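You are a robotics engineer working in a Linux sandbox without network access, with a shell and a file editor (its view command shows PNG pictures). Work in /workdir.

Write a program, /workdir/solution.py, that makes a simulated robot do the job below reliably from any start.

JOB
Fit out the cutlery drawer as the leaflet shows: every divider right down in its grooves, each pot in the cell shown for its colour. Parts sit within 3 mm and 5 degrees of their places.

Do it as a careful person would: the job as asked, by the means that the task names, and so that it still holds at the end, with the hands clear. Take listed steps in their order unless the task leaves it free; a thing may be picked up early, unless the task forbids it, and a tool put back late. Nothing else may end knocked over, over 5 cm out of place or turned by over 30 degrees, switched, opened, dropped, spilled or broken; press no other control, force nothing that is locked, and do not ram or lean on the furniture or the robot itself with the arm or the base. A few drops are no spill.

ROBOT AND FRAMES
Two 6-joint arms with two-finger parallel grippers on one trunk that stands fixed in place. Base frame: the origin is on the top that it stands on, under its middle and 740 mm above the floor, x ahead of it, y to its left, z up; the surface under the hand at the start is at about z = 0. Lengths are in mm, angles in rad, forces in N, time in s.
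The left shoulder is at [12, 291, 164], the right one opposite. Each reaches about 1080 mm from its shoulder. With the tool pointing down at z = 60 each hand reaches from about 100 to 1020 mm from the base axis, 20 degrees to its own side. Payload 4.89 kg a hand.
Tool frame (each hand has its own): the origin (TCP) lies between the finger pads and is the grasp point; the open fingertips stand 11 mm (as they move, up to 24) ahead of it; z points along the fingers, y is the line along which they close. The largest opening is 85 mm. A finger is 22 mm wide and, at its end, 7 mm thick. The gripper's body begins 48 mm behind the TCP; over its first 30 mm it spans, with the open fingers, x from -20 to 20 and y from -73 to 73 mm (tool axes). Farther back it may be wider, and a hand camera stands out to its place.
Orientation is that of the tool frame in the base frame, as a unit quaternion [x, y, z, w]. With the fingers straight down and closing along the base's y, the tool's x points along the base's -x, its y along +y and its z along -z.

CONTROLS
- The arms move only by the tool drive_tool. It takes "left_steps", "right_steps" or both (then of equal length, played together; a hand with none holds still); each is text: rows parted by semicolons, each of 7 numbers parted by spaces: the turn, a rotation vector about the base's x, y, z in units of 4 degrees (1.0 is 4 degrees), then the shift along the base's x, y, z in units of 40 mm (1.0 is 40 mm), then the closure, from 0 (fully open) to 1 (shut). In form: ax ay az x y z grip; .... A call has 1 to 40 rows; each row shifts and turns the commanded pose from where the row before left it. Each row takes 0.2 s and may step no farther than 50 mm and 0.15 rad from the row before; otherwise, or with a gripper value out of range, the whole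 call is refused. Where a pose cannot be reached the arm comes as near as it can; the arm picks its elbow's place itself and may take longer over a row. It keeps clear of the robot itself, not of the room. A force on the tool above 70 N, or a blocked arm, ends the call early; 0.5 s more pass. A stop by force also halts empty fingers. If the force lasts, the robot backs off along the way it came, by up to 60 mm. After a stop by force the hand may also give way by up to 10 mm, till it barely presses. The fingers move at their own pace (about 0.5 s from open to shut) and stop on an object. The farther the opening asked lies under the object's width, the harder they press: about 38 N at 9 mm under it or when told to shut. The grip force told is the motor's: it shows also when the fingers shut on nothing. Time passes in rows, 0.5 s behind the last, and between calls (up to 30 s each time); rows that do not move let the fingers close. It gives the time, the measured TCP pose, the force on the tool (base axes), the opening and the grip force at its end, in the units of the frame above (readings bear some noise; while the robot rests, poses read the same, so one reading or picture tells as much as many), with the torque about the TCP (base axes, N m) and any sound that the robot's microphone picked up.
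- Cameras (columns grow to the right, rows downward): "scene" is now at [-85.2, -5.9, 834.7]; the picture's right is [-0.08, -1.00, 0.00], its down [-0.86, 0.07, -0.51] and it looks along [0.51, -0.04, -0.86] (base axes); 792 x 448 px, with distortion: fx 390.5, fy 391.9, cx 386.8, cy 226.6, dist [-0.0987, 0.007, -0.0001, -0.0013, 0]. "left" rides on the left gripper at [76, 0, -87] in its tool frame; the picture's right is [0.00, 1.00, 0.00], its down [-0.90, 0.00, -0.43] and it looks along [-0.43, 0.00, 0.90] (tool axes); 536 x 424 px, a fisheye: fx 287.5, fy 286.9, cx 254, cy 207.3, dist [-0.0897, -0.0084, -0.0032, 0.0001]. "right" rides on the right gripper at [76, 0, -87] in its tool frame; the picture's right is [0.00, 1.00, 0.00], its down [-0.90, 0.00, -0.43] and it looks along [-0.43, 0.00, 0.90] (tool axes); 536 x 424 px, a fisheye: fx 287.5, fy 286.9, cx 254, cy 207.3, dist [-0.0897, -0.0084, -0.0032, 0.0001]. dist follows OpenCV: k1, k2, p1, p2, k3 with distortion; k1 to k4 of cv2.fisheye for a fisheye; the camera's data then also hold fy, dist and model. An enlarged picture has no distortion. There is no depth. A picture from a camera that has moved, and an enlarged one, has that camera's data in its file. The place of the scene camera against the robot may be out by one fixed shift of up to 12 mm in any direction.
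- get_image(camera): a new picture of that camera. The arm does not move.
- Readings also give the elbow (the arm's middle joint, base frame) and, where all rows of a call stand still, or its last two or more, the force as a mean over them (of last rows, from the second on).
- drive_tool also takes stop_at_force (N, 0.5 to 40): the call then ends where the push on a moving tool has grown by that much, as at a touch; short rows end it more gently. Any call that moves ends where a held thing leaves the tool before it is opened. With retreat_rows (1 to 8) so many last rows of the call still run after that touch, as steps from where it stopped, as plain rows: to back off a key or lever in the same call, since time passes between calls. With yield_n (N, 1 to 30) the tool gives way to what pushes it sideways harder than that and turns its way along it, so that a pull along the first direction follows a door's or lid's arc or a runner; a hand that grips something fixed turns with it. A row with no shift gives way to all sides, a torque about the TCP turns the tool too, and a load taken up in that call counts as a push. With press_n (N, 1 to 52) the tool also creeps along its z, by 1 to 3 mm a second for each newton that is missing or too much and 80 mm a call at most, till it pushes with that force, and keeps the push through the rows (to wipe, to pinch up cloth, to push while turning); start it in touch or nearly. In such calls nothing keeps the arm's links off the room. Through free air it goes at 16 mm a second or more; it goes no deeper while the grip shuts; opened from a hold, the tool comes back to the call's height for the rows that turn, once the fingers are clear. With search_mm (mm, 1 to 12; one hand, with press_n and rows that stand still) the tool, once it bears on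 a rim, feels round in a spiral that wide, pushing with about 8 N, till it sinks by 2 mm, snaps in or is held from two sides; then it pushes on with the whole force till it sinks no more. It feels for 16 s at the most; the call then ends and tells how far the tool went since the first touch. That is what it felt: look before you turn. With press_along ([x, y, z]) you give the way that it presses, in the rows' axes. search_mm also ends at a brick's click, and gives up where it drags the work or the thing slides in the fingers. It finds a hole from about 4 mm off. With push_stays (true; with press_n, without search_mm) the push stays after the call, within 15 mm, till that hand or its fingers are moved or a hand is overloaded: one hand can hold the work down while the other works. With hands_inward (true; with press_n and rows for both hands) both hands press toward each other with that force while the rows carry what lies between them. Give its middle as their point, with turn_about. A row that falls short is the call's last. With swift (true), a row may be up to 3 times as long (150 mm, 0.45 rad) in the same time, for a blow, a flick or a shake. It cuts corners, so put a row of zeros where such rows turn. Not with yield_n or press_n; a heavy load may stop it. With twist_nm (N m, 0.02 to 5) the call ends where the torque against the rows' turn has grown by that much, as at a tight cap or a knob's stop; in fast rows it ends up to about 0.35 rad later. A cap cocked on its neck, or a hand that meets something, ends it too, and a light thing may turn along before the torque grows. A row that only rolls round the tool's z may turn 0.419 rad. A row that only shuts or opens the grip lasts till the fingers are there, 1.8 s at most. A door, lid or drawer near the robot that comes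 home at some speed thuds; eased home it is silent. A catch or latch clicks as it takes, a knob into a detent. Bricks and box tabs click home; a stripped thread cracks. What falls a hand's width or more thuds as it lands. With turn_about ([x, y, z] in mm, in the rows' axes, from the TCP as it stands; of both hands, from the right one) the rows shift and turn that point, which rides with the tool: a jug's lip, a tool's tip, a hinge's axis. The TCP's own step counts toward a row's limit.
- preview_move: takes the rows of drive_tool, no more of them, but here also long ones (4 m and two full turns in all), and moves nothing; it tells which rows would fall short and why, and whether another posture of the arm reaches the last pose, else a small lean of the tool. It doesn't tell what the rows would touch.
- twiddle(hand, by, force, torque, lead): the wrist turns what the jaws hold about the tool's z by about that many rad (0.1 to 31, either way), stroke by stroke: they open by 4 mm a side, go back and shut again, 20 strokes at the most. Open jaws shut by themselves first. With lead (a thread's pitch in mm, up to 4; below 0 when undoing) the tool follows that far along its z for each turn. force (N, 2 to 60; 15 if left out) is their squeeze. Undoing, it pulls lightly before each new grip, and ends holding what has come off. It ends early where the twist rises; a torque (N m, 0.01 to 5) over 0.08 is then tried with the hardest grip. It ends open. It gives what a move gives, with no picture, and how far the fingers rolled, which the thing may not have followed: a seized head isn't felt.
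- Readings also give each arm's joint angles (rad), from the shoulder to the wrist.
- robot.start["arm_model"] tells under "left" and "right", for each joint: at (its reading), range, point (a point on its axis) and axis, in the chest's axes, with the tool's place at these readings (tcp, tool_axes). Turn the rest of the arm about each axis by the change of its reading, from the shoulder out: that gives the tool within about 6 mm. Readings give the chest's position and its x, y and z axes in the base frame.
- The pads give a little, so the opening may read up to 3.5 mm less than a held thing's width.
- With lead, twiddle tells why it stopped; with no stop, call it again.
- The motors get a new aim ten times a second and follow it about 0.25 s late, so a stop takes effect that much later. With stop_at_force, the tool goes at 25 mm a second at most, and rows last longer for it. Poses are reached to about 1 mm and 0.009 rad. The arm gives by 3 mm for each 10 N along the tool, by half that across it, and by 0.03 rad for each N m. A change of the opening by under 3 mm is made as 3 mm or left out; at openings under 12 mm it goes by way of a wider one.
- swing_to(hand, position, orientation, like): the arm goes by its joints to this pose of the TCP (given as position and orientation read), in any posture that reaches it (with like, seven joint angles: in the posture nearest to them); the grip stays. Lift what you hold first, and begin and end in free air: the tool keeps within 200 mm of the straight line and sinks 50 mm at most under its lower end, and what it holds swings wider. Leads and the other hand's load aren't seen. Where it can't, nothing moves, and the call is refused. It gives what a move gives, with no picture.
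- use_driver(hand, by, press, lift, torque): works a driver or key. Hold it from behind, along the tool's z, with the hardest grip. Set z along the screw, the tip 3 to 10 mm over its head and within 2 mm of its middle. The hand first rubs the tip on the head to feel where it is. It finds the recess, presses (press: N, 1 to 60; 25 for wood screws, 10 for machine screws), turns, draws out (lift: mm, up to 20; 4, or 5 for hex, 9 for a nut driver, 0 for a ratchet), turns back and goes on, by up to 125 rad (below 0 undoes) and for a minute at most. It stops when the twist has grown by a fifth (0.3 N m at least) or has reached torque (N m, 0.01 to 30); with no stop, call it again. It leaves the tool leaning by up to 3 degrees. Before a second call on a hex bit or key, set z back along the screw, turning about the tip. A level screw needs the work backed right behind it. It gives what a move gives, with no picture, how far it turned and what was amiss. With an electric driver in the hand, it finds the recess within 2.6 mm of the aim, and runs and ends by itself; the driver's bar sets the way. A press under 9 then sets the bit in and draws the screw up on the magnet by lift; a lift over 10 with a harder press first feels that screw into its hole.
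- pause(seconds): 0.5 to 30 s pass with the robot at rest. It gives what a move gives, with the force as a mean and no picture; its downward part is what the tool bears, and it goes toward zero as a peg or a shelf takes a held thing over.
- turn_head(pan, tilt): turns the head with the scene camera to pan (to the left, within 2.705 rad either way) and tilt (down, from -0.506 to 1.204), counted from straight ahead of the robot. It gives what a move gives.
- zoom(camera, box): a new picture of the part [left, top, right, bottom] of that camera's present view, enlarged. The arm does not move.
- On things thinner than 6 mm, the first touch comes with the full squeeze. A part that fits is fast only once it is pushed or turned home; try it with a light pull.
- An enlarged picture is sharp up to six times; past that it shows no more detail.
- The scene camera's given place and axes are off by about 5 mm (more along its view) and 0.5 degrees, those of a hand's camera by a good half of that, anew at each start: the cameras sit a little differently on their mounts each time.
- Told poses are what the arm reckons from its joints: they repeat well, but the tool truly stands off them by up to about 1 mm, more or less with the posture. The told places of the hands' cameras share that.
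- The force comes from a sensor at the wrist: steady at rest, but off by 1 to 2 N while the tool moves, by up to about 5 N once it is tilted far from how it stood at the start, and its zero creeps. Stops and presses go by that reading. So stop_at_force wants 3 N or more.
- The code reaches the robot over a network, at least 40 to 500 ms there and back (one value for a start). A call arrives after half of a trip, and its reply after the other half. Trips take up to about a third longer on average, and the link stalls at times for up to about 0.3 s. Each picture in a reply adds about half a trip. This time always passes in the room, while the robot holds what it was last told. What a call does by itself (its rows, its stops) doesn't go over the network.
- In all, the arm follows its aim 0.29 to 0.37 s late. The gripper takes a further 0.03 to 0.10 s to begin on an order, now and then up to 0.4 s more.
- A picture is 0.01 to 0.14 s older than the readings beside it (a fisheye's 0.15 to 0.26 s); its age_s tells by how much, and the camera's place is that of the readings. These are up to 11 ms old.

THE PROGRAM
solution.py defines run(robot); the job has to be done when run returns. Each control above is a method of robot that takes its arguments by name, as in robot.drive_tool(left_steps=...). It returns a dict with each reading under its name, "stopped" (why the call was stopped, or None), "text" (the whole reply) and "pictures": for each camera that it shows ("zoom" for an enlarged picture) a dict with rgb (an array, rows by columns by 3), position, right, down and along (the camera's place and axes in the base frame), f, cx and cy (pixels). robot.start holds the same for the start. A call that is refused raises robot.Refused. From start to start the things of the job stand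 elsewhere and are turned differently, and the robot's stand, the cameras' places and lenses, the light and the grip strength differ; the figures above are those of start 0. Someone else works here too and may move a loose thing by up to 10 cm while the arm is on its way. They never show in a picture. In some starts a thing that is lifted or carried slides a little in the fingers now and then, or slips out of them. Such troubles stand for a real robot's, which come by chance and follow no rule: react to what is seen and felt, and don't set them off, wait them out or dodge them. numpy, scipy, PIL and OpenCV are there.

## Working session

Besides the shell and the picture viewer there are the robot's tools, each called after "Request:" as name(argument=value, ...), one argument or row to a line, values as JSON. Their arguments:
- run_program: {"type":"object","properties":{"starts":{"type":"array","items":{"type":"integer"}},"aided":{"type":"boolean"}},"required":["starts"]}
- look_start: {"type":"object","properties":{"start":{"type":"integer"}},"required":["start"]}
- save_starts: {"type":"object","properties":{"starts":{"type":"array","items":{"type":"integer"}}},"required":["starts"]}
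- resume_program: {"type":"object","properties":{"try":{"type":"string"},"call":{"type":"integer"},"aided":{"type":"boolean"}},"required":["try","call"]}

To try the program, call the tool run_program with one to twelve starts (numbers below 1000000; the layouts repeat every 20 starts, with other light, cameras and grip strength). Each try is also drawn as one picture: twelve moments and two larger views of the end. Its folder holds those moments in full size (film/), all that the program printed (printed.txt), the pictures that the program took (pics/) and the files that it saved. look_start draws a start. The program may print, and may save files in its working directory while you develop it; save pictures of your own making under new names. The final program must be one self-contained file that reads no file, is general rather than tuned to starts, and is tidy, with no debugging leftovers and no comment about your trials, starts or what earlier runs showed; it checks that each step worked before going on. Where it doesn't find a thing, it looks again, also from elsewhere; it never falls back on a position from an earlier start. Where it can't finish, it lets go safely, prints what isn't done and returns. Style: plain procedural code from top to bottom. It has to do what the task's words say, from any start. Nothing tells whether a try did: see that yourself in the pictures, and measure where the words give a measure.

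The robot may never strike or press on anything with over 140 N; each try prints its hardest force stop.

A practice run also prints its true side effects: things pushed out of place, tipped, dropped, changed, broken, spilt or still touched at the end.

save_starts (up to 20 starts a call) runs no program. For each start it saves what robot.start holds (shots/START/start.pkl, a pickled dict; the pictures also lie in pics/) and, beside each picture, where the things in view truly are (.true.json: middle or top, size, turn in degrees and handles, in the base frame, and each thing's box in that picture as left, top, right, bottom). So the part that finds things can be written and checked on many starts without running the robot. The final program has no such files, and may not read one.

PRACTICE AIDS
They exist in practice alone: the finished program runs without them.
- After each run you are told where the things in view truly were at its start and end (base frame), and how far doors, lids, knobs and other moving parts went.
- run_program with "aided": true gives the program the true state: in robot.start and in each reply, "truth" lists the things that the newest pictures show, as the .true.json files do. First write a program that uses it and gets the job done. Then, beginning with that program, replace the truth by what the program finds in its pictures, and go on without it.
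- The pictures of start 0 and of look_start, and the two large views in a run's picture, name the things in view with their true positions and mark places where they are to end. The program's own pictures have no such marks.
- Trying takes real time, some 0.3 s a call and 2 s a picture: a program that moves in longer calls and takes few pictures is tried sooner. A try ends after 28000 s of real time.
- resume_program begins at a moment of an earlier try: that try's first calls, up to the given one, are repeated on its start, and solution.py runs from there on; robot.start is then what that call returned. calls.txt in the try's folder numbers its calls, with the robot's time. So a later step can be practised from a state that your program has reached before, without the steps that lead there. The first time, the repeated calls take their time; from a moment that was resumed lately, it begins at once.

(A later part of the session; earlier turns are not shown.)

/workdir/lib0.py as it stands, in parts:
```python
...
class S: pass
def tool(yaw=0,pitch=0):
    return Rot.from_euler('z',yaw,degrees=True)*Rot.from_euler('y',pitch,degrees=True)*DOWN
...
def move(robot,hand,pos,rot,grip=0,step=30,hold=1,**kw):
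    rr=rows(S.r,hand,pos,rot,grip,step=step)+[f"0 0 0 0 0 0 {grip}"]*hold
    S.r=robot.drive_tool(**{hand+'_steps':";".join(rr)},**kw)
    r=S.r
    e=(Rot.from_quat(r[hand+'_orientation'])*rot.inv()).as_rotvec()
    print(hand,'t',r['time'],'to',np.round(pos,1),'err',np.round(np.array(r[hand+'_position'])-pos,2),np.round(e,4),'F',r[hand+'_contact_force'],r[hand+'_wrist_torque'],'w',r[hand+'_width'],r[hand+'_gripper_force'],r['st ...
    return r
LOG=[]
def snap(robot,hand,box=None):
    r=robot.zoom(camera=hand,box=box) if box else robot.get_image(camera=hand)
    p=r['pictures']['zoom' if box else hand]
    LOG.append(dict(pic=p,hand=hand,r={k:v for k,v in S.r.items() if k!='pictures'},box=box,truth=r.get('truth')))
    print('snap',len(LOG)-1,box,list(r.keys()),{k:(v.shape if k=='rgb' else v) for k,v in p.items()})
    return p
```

View /workdir/v/a.png

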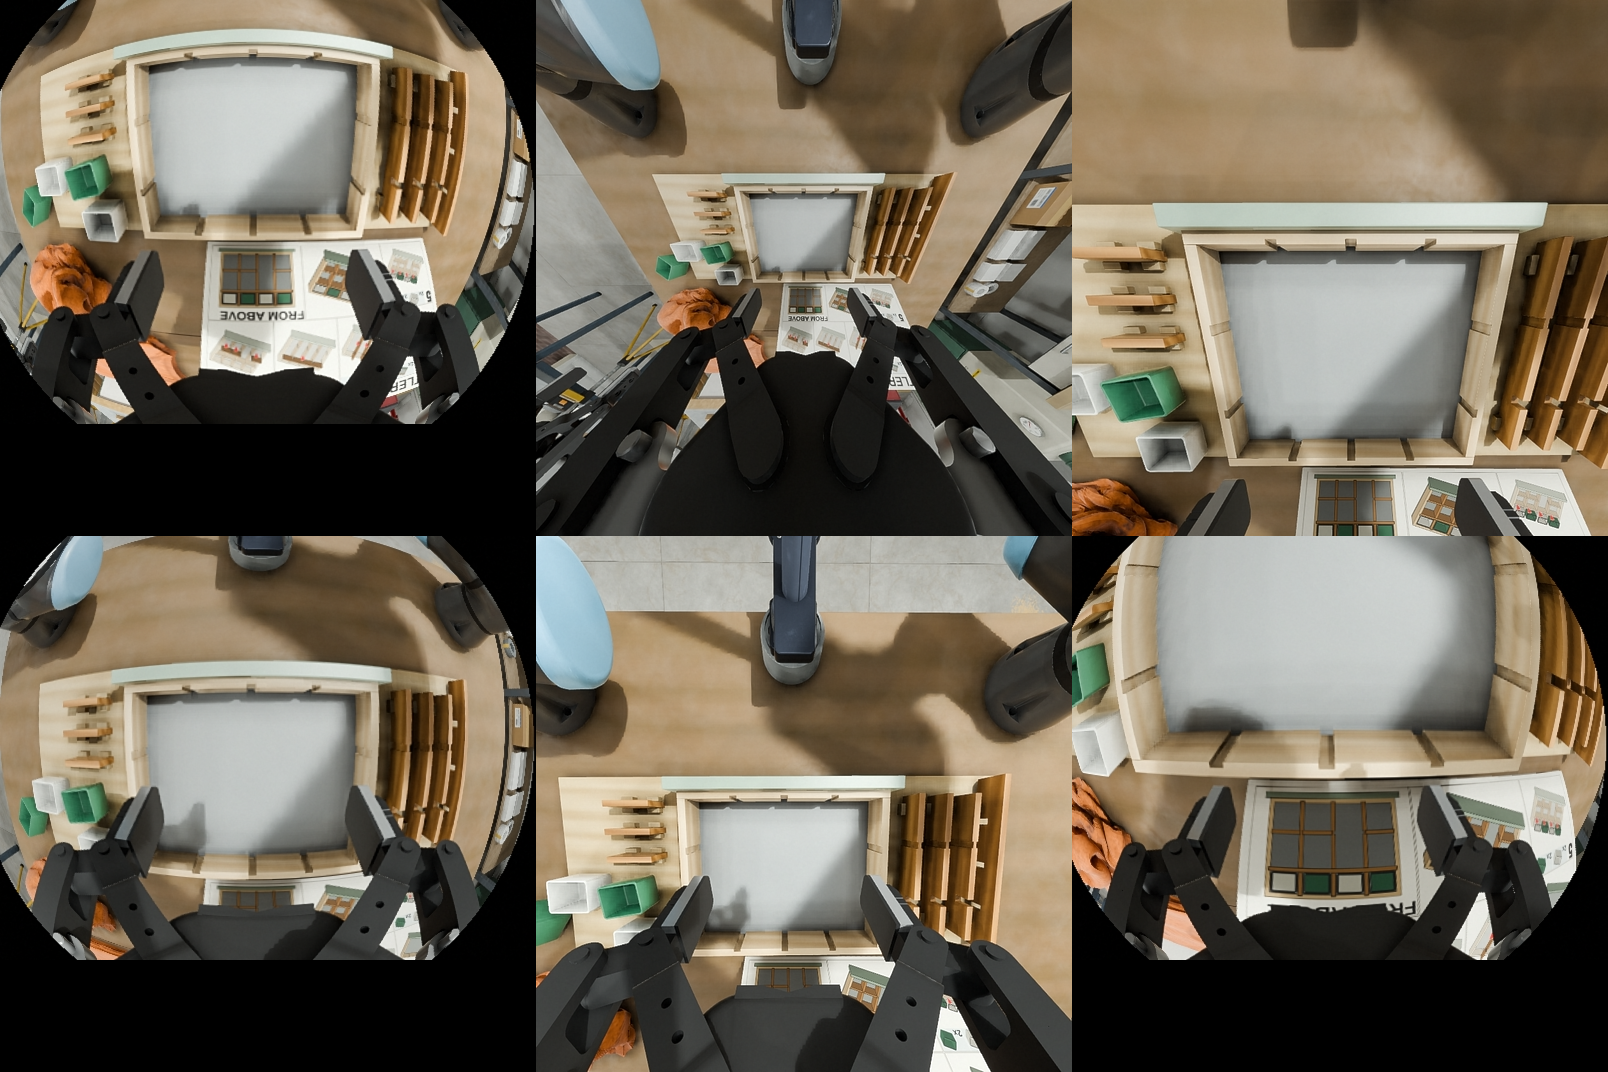

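View /workdir/v/b.png

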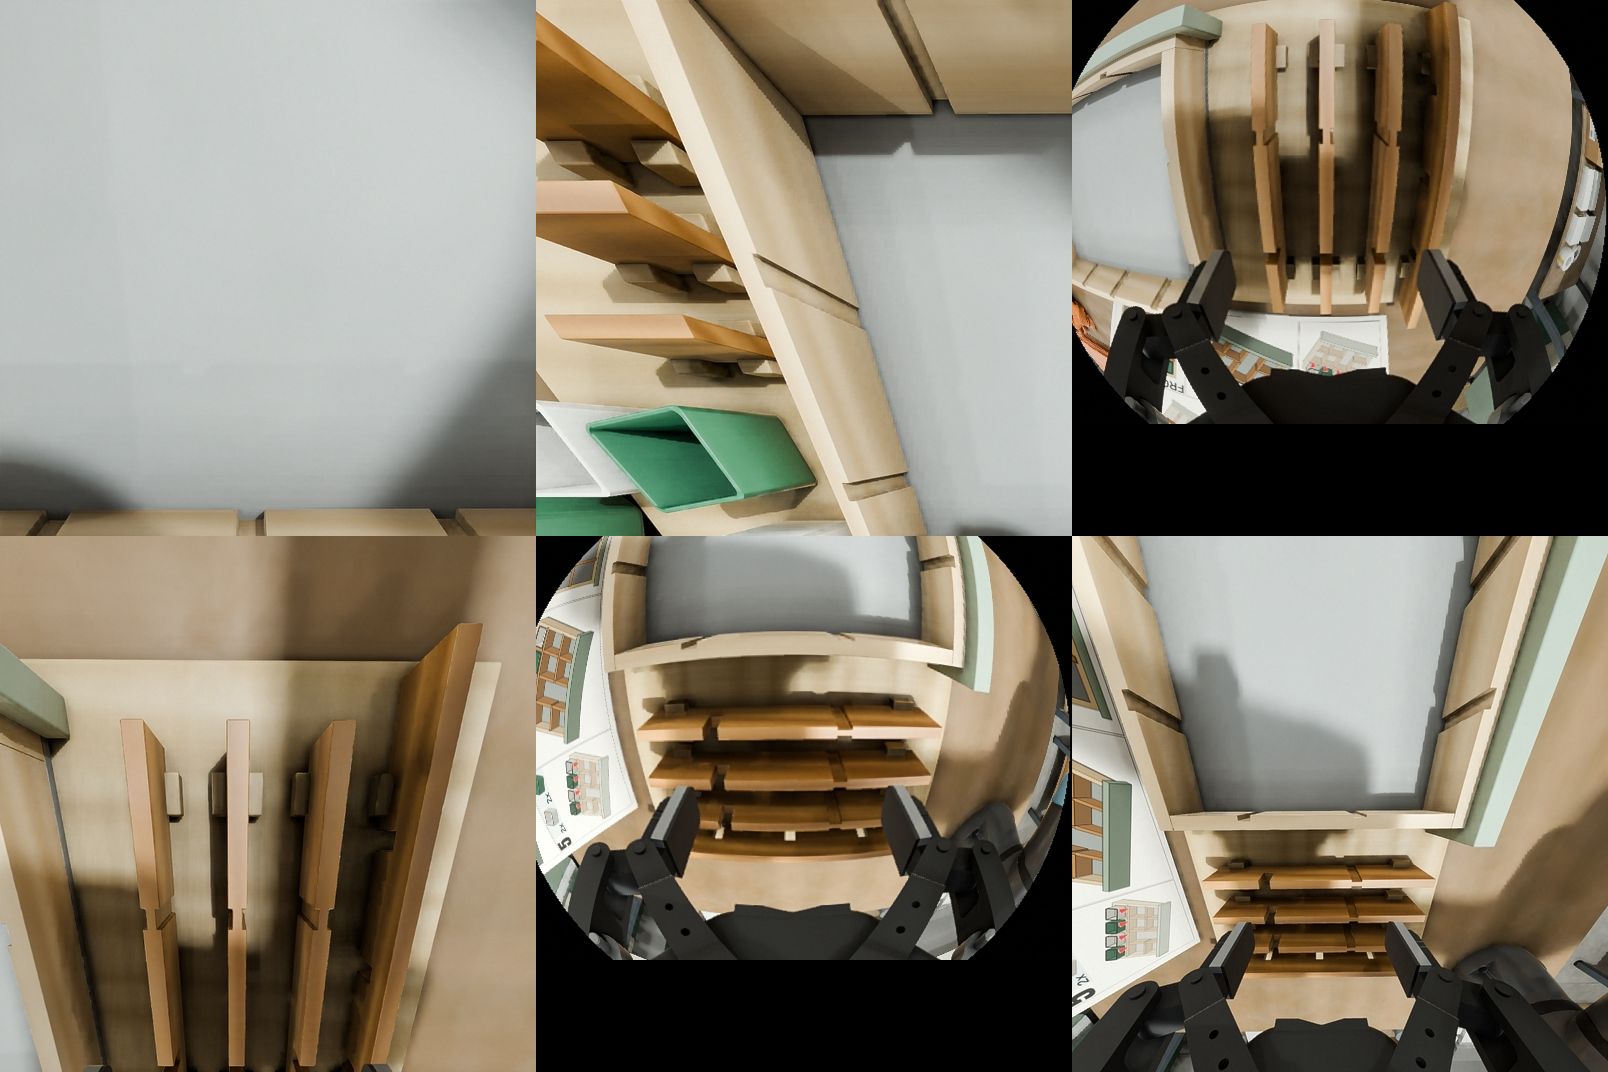

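```bash
cd /workdir && cat >> lib0.py <<'EOF'
CAMR=np.array([[0,1,0],[-0.9026,0,-0.4305],[-0.4305,0,0.9026]]); CAMP=np.array([76,0,-87.])
def look(robot,hand,pt,half):
    "zoom about a world point; half = half size in mm at that point"
    p=np.array(S.r[hand+'_position']); R=Rot.from_quat(S.r[hand+'_orientation']).as_matrix()
    c=CAMR@(R.T@(np.array(pt,float)-p)-CAMP)
    rr=np.hypot(c[0],c[1]); th=np.arctan2(rr,c[2]); k=[-0.0897,-0.0084,-0.0032,0.0001]
    td=th*(1+k[0]*th**2+k[1]*th**4+k[2]*th**6+k[3]*th**8)
    u=254+287.5*td*c[0]/rr; v=207.3+286.9*td*c[1]/rr
    h=287*half/np.linalg.norm(c)
    box=[float(max(0,u-h)),float(max(0,v-h)),float(min(536,u+h)),float(min(424,v+h))]
    try: return snap(robot,hand,box)
    except robot.Refused as e: print('refused',box,e)
EOF
sed -i "s/    print('snap',len(LOG)-1,box,list(r.keys()).*/    print('snap',len(LOG)-1,box and np.round(box),p['f'],p['cx'],p['cy'])/" lib0.py
cat lib0.py > solution.py; cat >> solution.py <<'EOF'
def run(robot):
    S.r=robot.start
    h='left'
    move(robot,h,[460,-15,140],tool(0),hold=2)
    look(robot,h,[495,-15,60],35); look(robot,h,[495,-92,60],35); look(robot,h,[430,135,60],35); look(robot,h,[495,135,60],35)
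    move(robot,h,[370,90,140],tool(90),hold=2)
    look(robot,h,[430,135,60],35); look(robot,h,[325,135,60],35); look(robot,h,[250,135,60],40)
    move(robot,h,[370,170,140],tool(90),hold=2)
    look(robot,h,[430,205,45],35); look(robot,h,[325,205,45],35); look(robot,h,[260,205,45],40)
    move(robot,h,[370,440,140],tool(90),hold=2)
    move(robot,h,[370,330,170],tool(-90),hold=2)
    look(robot,h,[370,340,35],70); look(robot,h,[460,340,35],70)
    move(robot,h,[370,300,200],tool(0),hold=2)
    # fine positioning tests
    for k in range(6):
        move(robot,h,[370,300,200],tool(0),hold=1)
    for k in range(6):
        S.r=robot.drive_tool(left_steps="0 0 0 0 0.005 0 0;0 0 0 0 0 0 0")
        print('dy .2',S.r['left_position'],S.r['left_orientation'],S.r['left_joint angles'])
    for k in range(6):
        S.r=robot.drive_tool(left_steps="0 0 0 0 -0.005 0 0;0 0 0 0 0 0 0")
        print('dy -.2',S.r['left_position'],S.r['left_orientation'],S.r['left_joint angles'])
    for k in range(3):
        S.r=robot.drive_tool(left_steps="0 0 0 0 0 0 0;0 0 0 0 0 0 0")
        print('still',S.r['left_position'],S.r['left_orientation'],S.r['left_joint angles'])
    for k in range(6):
        S.r=robot.drive_tool(left_steps="0 0 0.03 0 0 0 0;0 0 0 0 0 0 0")
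        print('rz .002',S.r['left_position'],S.r['left_orientation'],S.r['left_joint angles'])
    for k in range(8):
        S.r=robot.drive_tool(left_steps="0 0 0 0 0 -0.25 0;0 0 0 0 0 0 0")
        print('dz -10',S.r['left_position'],S.r['left_orientation'],S.r['left_joint angles'])
    h='right'
    move(robot,h,[440,-330,160],tool(0),hold=2)
    look(robot,h,[410,-365,45],50); look(robot,h,[468,-455,40],55); look(robot,h,[495,-265,45],50)
    move(robot,h,[320,-265,140],tool(0),hold=2)
    look(robot,h,[305,-265,40],60)
    pickle.dump(LOG,open('log.pkl','wb'))
EOF
cat > sheet.py <<'EOF'
import cv2, numpy as np, pickle, sys
def sheet(ims,name,cols=3,size=536):
    out=[]
    for a in ims:
        s=size/max(a.shape[:2]); a=cv2.resize(a,None,fx=s,fy=s,interpolation=cv2.INTER_AREA if s<1 else cv2.INTER_CUBIC)
        im=np.zeros((size,size,3),np.uint8); im[:a.shape[0],:a.shape[1]]=a[:size,:size]; out.append(im)
    while len(out)%cols: out.append(out[0]*0)
    cv2.imwrite(name,np.vstack([np.hstack(out[i:i+cols]) for i in range(0,len(out),cols)]))
if __name__=='__main__':
    L=pickle.load(open(sys.argv[1]+'/log.pkl','rb'))
    idx=eval(sys.argv[3])
    ims=[]
    for i in idx:
        a=np.ascontiguousarray(L[i]['pic']['rgb'][:,:,::-1]); cv2.putText(a,str(i),(5,22),0,0.8,(0,0,255),2); ims.append(a)
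    sheet(ims,sys.argv[2],int(sys.argv[4]) if len(sys.argv)>4 else 3,int(sys.argv[5]) if len(sys.argv)>5 else 536)
EOF
```

```text
(no output)
```

Request:
run_program(
  starts=[0],
)

```text
start 0: the program ran to its end; ended at 67 s after 59 calls; force stops 0; side effects: none; picture: runs/004_start0/film.png
truly, at the start (base frame, mm): lengthwise divider middle [370.0, 205.0, 37.0], turned -90.0 degrees; lengthwise divider middle [370.0, 250.0, 37.0], turned -90.0 degrees; lengthwise divider middle [370.0, 295.0, 37.0], turned -90.0 degrees; cross divider middle [370.0, 340.0, 37.0], turned 0.0 degrees; short divider middle [260.0, -265.0, 37.0], turned -90.0 degrees; short divider middle [305.0, -265.0, 37.0], turned -90.0 degrees; short divider middle [350.0, -265.0, 37.0], turned -90.0 degrees; green pot middle [417.0, -282.0, 39.0], turned 99.0 degrees; white pot middle [495.0, -265.0, 39.0], turned -90.0 degrees; green pot middle [468.0, -455.0, 33.0], turned -33.0 degrees; white pot middle [410.0, -365.0, 39.0], turned -90.0 degrees; cutlery drawer leaflet middle [654.0, 116.0, 133.0], turned -91.0 degrees; orange t-shirt middle [672.0, -433.0, 44.0], its own corners (two of the hem, then the upper outer ends) [[680.0, -527.0, 3.0], [654.0, -423.0, 2.0], [801.0, -514.0, 12.0], [613.0, -502.0, 1.0]], the middle of its top edge [704.0, -323.0, 5.0], 12% lying open; drawer box middle [366.0, -15.0, 52.0], turned -90.0 degrees; drawer parts board middle [370.0, -15.0, 13.0], turned -90.0 degrees
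truly, at the end (base frame, mm): lengthwise divider middle [370.0, 205.0, 37.0], turned -90.0 degrees; lengthwise divider middle [370.0, 250.0, 37.0], turned -90.0 degrees; lengthwise divider middle [370.0, 295.0, 37.0], turned -90.0 degrees; cross divider middle [370.0, 340.0, 37.0], turned 0.0 degrees; short divider middle [260.0, -265.0, 37.0], turned -90.0 degrees; short divider middle [305.0, -265.0, 37.0], turned -90.0 degrees; short divider middle [350.0, -265.0, 37.0], turned -90.0 degrees; green pot middle [417.0, -282.0, 39.0], turned 99.0 degrees; white pot middle [495.0, -265.0, 39.0], turned -90.0 degrees; green pot middle [468.0, -455.0, 33.0], turned -33.0 degrees; white pot middle [410.0, -365.0, 39.0], turned -90.0 degrees; drawer box middle [366.0, -15.0, 52.0], turned -90.0 degrees; drawer parts board middle [370.0, -15.0, 13.0], turned -90.0 degrees; cutlery drawer leaflet middle [654.0, 116.0, 133.0], turned -91.0 degrees; orange t-shirt middle [672.0, -433.0, 44.0], its own corners (two of the hem, then the upper outer ends) [[680.0, -527.0, 3.0], [654.0, -423.0, 2.0], [801.0, -514.0, 12.0], [613.0, -502.0, 1.0]], the middle of its top edge [704.0, -323.0, 5.0], 12% lying open
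 2.272, 1.859, 1.576, -0.037]
dy -.2 [370.1, 299.7, 200.5] [-0.002, 1.0, 0.003, 0.001] [-0.04, -0.415, 0.0, 2.272, 1.857, 1.576, -0.037]
dy -.2 [370.1, 299.7, 200.5] [-0.002, 1.0, 0.003, 0.001] [-0.04, -0.415, 0.0, 2.272, 1.859, 1.576, -0.037]
still [370.1, 299.7, 200.5] [-0.002, 1.0, 0.003, 0.001] [-0.04, -0.415, 0.0, 2.272, 1.857, 1.576, -0.037]
still [370.1, 299.7, 200.5] [-0.002, 1.0, 0.003, 0.001] [-0.04, -0.415, 0.0, 2.272, 1.857, 1.576, -0.037]
still [370.1, 299.7, 200.5] [-0.002, 1.0, 0.003, 0.001] [-0.04, -0.415, 0.0, 2.272, 1.857, 1.576, -0.037]
rz .002 [370.1, 299.7, 200.5] [-0.002, 1.0, 0.003, 0.001] [-0.04, -0.415, 0.0, 2.272, 1.857, 1.576, -0.037]
rz .002 [370.1, 299.7, 200.5] [-0.002, 1.0, 0.003, 0.001] [-0.04, -0.415, 0.0, 2.272, 1.859, 1.576, -0.037]
rz .002 [370.1, 299.7, 200.4] [-0.006, 1.0, 0.003, 0.001] [-0.04, -0.415, 0.0, 2.272, 1.859, 1.576, -0.028]
rz .002 [370.1, 299.7, 200.5] [-0.006, 1.0, 0.003, 0.001] [-0.04, -0.415, 0.0, 2.272, 1.859, 1.576, -0.028]
rz .002 [370.1, 299.7, 200.4] [-0.006, 1.0, 0.003, 0.001] [-0.04, -0.415, 0.0, 2.272, 1.859, 1.576, -0.028]
rz .002 [370.1, 299.7, 200.5] [-0.006, 1.0, 0.003, 0.001] [-0.04, -0.415, 0.0, 2.272, 1.859, 1.576, -0.028]
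dz -10 [369.2, 299.7, 190.9] [-0.006, 1.0, 0.003, 0.0] [-0.04, -0.408, 0.0, 2.293, 1.887, 1.576, -0.028]
dz -10 [369.2, 299.5, 180.6] [-0.006, 1.0, 0.003, 0.0] [-0.04, -0.398, 0.0, 2.316, 1.918, 1.576, -0.028]
dz -10 [369.9, 300.0, 170.4] [-0.006, 1.0, 0.003, 0.0] [-0.04, -0.386, 0.0, 2.335, 1.951, 1.576, -0.028]
dz -10 [369.6, 299.8, 160.7] [-0.006, 1.0, 0.003, 0.0] [-0.04, -0.374, 0.0, 2.356, 1.984, 1.576, -0.028]
dz -10 [369.6, 299.8, 151.1] [-0.006, 1.0, 0.003, 0.001] [-0.04, -0.36, 0.0, 2.375, 2.018, 1.576, -0.028]
dz -10 [369.0, 300.0, 141.1] [-0.006, 1.0, 0.003, 0.001] [-0.042, -0.346, 0.0, 2.396, 2.053, 1.576, -0.028]
dz -10 [369.8, 300.1, 130.6] [-0.006, 1.0, 0.003, 0.001] [-0.04, -0.326, 0.0, 2.416, 2.091, 1.576, -0.028]
dz -10 [370.0, 300.0, 121.1] [-0.006, 1.0, 0.003, 0.001] [-0.04, -0.309, 0.0, 2.433, 2.126, 1.576, -0.028]
right t 64.8 to [ 440 -330  160] err [ 0.6 -0.5  0. ] [-0.002  0.     0.   ] F [0.1, -0.5, 0.0] [0.07, 0.03, 0.02] w 85.2 0.0 None
snap 12 [138.  76. 275. 212.] 938.1 457.0 518.1
snap 13 [ 56. 152. 176. 272.] 837.8 772.0 249.0
snap 14 [273. 185. 388. 301.] 1117.9 -73.8 102.6
right t 67.2 to [ 320 -265  140] err [-0.3  0.2  0.1] [0. 0. 0.] F [0.6, 0.0, 0.0] [0.02, 0.08, 0.01] w 85.2 0.0 None
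snap 15 [166.  83. 341. 258.] 770.2 268.8 386.6
```

```bash
cd /workdir && grep -v ^snap runs/004_start0/printed.txt | head -26; python3 sheet.py runs/004_start0 v/a.png "range(0,9)"; python3 sheet.py runs/004_start0 v/b.png "range(9,16)" 4 400
```

```text
left t 2.7 to [460 -15 140] err [0.1 0.  0.1] [0. 0. 0.] F [0.3, 0.6, 0.4] [-0.09, 0.04, 0.0] w 85.2 0.0 None
left t 7.1 to [370  90 140] err [ 0.7 -0.6 -0.2] [ 0.0014 -0.0042 -0.0028] F [0.1, -0.6, 0.8] [0.09, 0.02, 0.0] w 85.2 0.0 None
left t 9.1 to [370 170 140] err [-0.2  0.4  0.6] [0.0014 0.0042 0.0057] F [0.4, -0.2, -0.1] [0.03, 0.05, -0.01] w 85.2 0.1 None
left t 12.3 to [370 440 140] err [-0.3  0.4 -0.7] [-0.0028  0.0028 -0.0057] F [0.3, -0.1, 0.1] [0.02, 0.05, -0.01] w 85.2 0.1 None
left t 18.8 to [370 330 170] err [-0.1 -0.2 -0.5] [0.0014 0.0042 0.0057] F [-0.1, 1.0, 0.4] [-0.14, 0.01, -0.01] w 85.2 0.0 None
left t 22.9 to [370 300 200] err [ 0.4 -0.1 -0.3] [-0.002  0.    -0.002] F [0.2, 0.8, 0.2] [-0.1, 0.05, -0.01] w 85.2 0.0 None
left t 24.1 to [370 300 200] err [-0.6 -0.1 -0.3] [ 0.     0.    -0.002] F [0.2, 0.5, 0.0] [-0.05, 0.05, -0.01] w 85.2 0.0 None
left t 25.2 to [370 300 200] err [0.2 0.5 0.5] [0.    0.    0.006] F [-0.3, 0.5, 0.0] [-0.08, -0.01, -0.01] w 85.2 0.0 None
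left t 26.3 to [370 300 200] err [ 0.1 -0.5  0.7] [ 0.     0.    -0.002] F [0.0, 0.3, 0.3] [-0.03, 0.02, -0.01] w 85.2 0.0 None
left t 27.4 to [370 300 200] err [ 0.1  0.4 -0.7] [-0.002  0.    -0.002] F [-0.2, 0.0, 0.2] [0.0, -0.03, -0.01] w 85.2 0.1 None
left t 28.5 to [370 300 200] err [ 0.1  0.4 -0.6] [ 0.     0.    -0.002] F [0.0, -0.1, 0.3] [0.01, 0.02, -0.01] w 85.2 0.1 None
left t 29.7 to [370 300 200] err [ 0.1 -0.4  0.4] [ 0.006 -0.002  0.004] F [0.0, 0.3, 0.2] [-0.04, 0.01, 0.0] w 85.2 0.0 None
dy .2 [370.1, 299.6, 200.4] [-0.002, 1.0, 0.003, 0.001] [-0.04, -0.415, 0.0, 2.272, 1.857, 1.576, -0.037]
dy .2 [370.1, 299.6, 200.4] [-0.002, 1.0, 0.003, 0.001] [-0.04, -0.415, 0.0, 2.272, 1.857, 1.576, -0.037]
dy .2 [370.1, 299.6, 200.4] [-0.002, 1.0, 0.003, 0.001] [-0.04, -0.415, 0.0, 2.272, 1.857, 1.576, -0.037]
dy .2 [370.2, 300.8, 200.6] [-0.002, 1.0, 0.003, 0.001] [-0.044, -0.415, 0.0, 2.272, 1.857, 1.576, -0.04]
dy .2 [370.2, 300.8, 200.6] [-0.002, 1.0, 0.003, 0.001] [-0.044, -0.415, 0.0, 2.272, 1.857, 1.576, -0.04]
dy .2 [370.3, 300.8, 200.6] [-0.002, 1.0, 0.003, 0.001] [-0.044, -0.415, 0.0, 2.272, 1.857, 1.576, -0.04]
dy -.2 [370.2, 300.8, 200.6] [-0.002, 1.0, 0.003, 0.001] [-0.044, -0.415, 0.0, 2.272, 1.857, 1.576, -0.04]
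dy -.2 [370.3, 300.8, 200.6] [-0.002, 1.0, 0.003, 0.001] [-0.044, -0.415, 0.0, 2.272, 1.857, 1.576, -0.04]
dy -.2 [370.2, 300.8, 200.6] [-0.002, 1.0, 0.003, 0.001] [-0.044, -0.415, 0.0, 2.272, 1.857, 1.576, -0.04]
dy -.2 [370.1, 299.7, 200.5] [-0.002, 1.0, 0.003, 0.001] [-0.04, -0.415, 0.0, 2.272, 1.859, 1.576, -0.037]
dy -.2 [370.1, 299.7, 200.5] [-0.002, 1.0, 0.003, 0.001] [-0.04, -0.415, 0.0, 2.272, 1.857, 1.576, -0.037]
dy -.2 [370.1, 299.7, 200.5] [-0.002, 1.0, 0.003, 0.001] [-0.04, -0.415, 0.0, 2.272, 1.859, 1.576, -0.037]
still [370.1, 299.7, 200.5] [-0.002, 1.0, 0.003, 0.001] [-0.04, -0.415, 0.0, 2.272, 1.857, 1.576, -0.037]
still [370.1, 299.7, 200.5] [-0.002, 1.0, 0.003, 0.001] [-0.04, -0.415, 0.0, 2.272, 1.857, 1.576, -0.037]
```

View /workdir/v/a.png

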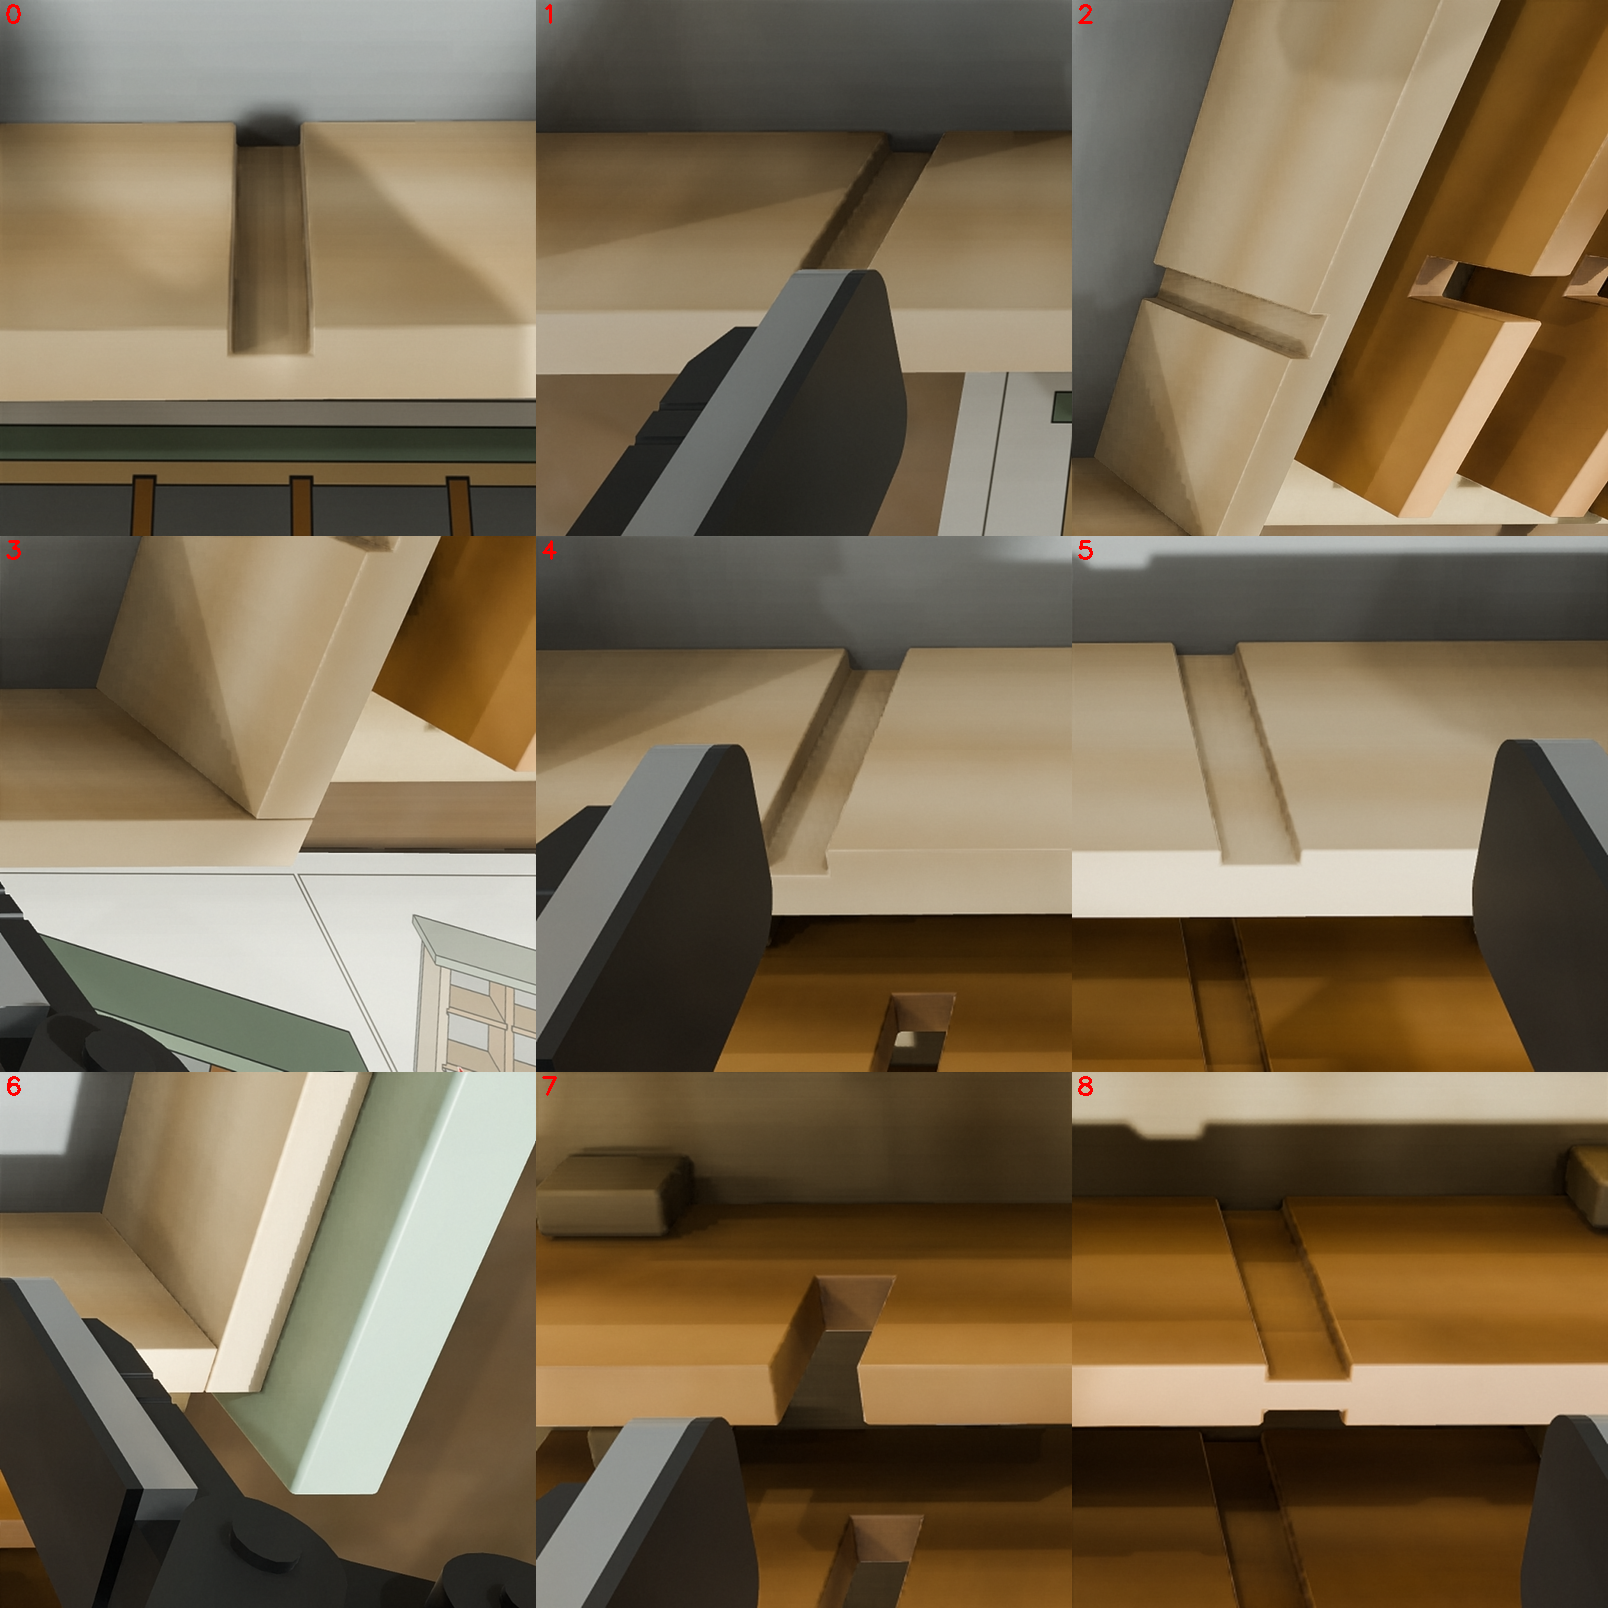

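View /workdir/v/b.png

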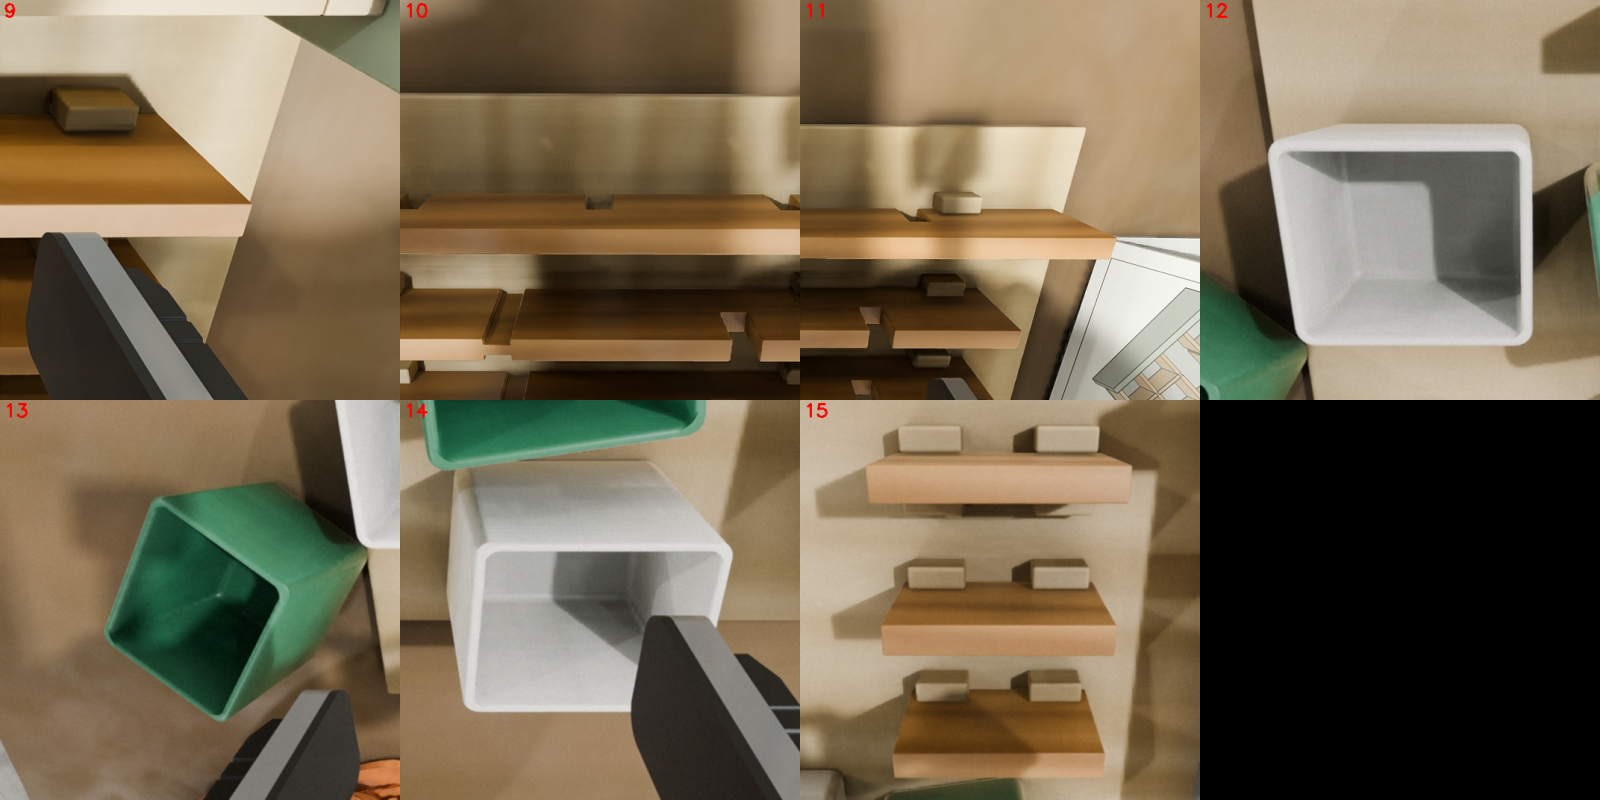

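```bash
cd /workdir && cat > t1.py <<'EOF'
import pickle, numpy as np
from scipy.spatial.transform import Rotation as Rot
L=pickle.load(open('runs/004_start0/log.pkl','rb'))
def ray(i,u,v):
    p=L[i]['pic']; d=p['right']*(u-p['cx'])/p['f']+p['down']*(v-p['cy'])/p['f']+p['along']; return p['position'],d/np.linalg.norm(d)
def onz(i,u,v,z):
    o,d=ray(i,u,v); return np.round(o+d*(z-o[2])/d[2],1)
def tri(*obs):
    A=np.zeros((3,3));b=np.zeros(3)
    for o_ in obs:
        o,d=ray(*o_); M=np.eye(3)-np.outer(d,d); A+=M; b+=M@o
    return np.round(np.linalg.solve(A,b),1)
print('groove corner',tri((2,1326-1072,315),(4,828-536,875-536)), tri((2,1154-1072,263),(4,908-536,648-536)))
for z in (74,):
    print('back groove',[onz(0,*p,z) for p in [(228,328),(228,354),(313,354),(313,328),(270,401)]])
    print('side groove',[onz(5,p[0]-1072,p[1]-536,z) for p in [(1220,850),(1222,864),(1301,864),(1301,850),(1260,917)]])
    print('side groove2',[onz(4,p[0]-536,p[1]-536,z) for p in [(828,851),(828,875),(850,913)]])
    print('corner',[onz(3,p[0],p[1]-536,z) for p in [(258,818),(313,819),(297,867)]])
    print('fcorner',[onz(6,p[0],p[1]-1072,z) for p in [(216,1349),(205,1392),(261,1392)]],[onz(6,p[0],p[1]-1072,92) for p in [(293,1493),(376,1493)]])
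print('floor',[onz(0,*p,20) for p in [(234,124),(302,124),(238,146),(300,146)]],onz(3,97,688-536,20))
print('notch',[onz(7,p[0]-536,p[1]-1072,62) for p in [(769,1365),(857,1365),(864,1423),(779,1423)]],[onz(7,p[0]-536,p[1]-1072,37) for p in [(817,1276),(895,1276)]])
print('fgroove',[onz(8,p[0]-1072,p[1]-1072,62) for p in [(1267,1365),(1268,1380),(1352,1380),(1352,1365),(1264,1410),(1346,1410),(1346,1424)]])
for i in range(20):
    d=pickle.load(open(f'shots/{i}/start.pkl','rb'))
    for h in ('left','right'):
        p=d['pictures'][h]; R=Rot.from_quat(d[h+'_orientation']).as_matrix()
        if i<4: print(i,h,np.round(R.T@(p['position']-d[h+'_position']),1),np.round(R.T@p['along'],3),p['cx'],p['cy'],p['dist'])
EOF
python3 t1.py
```

```text
groove corner [432.7 152.1  60.3] [431.4 144.2   5.1]
back groove [array([496.2, -20.6,  74. ]), array([500.3, -20.6,  74. ]), array([500.3,  -9.6,  74. ]), array([496.2,  -9.7,  74. ]), array([507.9, -15.2,  74. ])]
side groove [array([340.7, 135.9,  74. ]), array([340.2, 138.3,  74. ]), array([329.4, 138.3,  74. ]), array([329.6, 135.9,  74. ]), array([334.3, 147.6,  74. ])]
side groove2 [array([427.3, 136.6,  74. ]), array([427.9, 140.9,  74. ]), array([425.6, 147.8,  74. ])]
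corner [array([494.9, 134.5,  74. ]), array([495.2, 145.5,  74. ]), array([507.1, 146.7,  74. ])]
fcorner [array([256.1, 135.5,  74. ]), array([255.4, 146.8,  74. ]), array([243.6, 146.8,  74. ])] [array([245.1, 156.7,  92. ]), array([228.7, 156.7,  92. ])]
floor [array([495.6, -20.9,  20. ]), array([495.6,  -9.9,  20. ]), array([499.7, -20.3,  20. ]), array([499.7, -10.2,  20. ])] [494.6 133.5  20. ]
notch [array([433.4, 199.8,  62. ]), array([421.6, 199.8,  62. ]), array([421.7, 209.1,  62. ]), array([433.3, 209.1,  62. ])] [array([433.6, 200.2,  37. ]), array([421.9, 200.2,  37. ])]
fgroove [array([336.2, 199.6,  62. ]), array([335.9, 201.9,  62. ]), array([325. , 201.9,  62. ]), array([325.2, 199.6,  62. ]), array([336. , 206.5,  62. ]), array([325.3, 206.5,  62. ]), array([325.1, 208.7,  62. ])]
0 left [ 76.1  -0.3 -86.2] [-0.43   0.     0.903] 254.0 207.3 [-0.0897 -0.0084 -0.0032  0.0001]
0 right [ 75.9  -0.3 -86.4] [-0.431  0.     0.902] 254.0 207.3 [-0.0897 -0.0084 -0.0032  0.0001]
1 left [ 76.4  -0.4 -86.4] [-0.431  0.001  0.902] 254.0 207.3 [-0.0897 -0.0084 -0.0032  0.0001]
1 right [ 76.6  -0.1 -86.5] [-0.431  0.     0.902] 254.0 207.3 [-0.0897 -0.0084 -0.0032  0.0001]
2 left [ 76.7   0.  -86. ] [-0.428  0.001  0.904] 254.0 207.3 [-0.0897 -0.0084 -0.0032  0.0001]
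2 right [ 76.5  -0.2 -86.4] [-0.429  0.     0.903] 254.0 207.3 [-0.0897 -0.0084 -0.0032  0.0001]
3 left [ 76.    0.3 -86.5] [-0.429 -0.001  0.903] 254.0 207.3 [-0.0897 -0.0084 -0.0032  0.0001]
3 right [ 76.2  -0.2 -86.6] [-0.429 -0.     0.904] 254.0 207.3 [-0.0897 -0.0084 -0.0032  0.0001]
```

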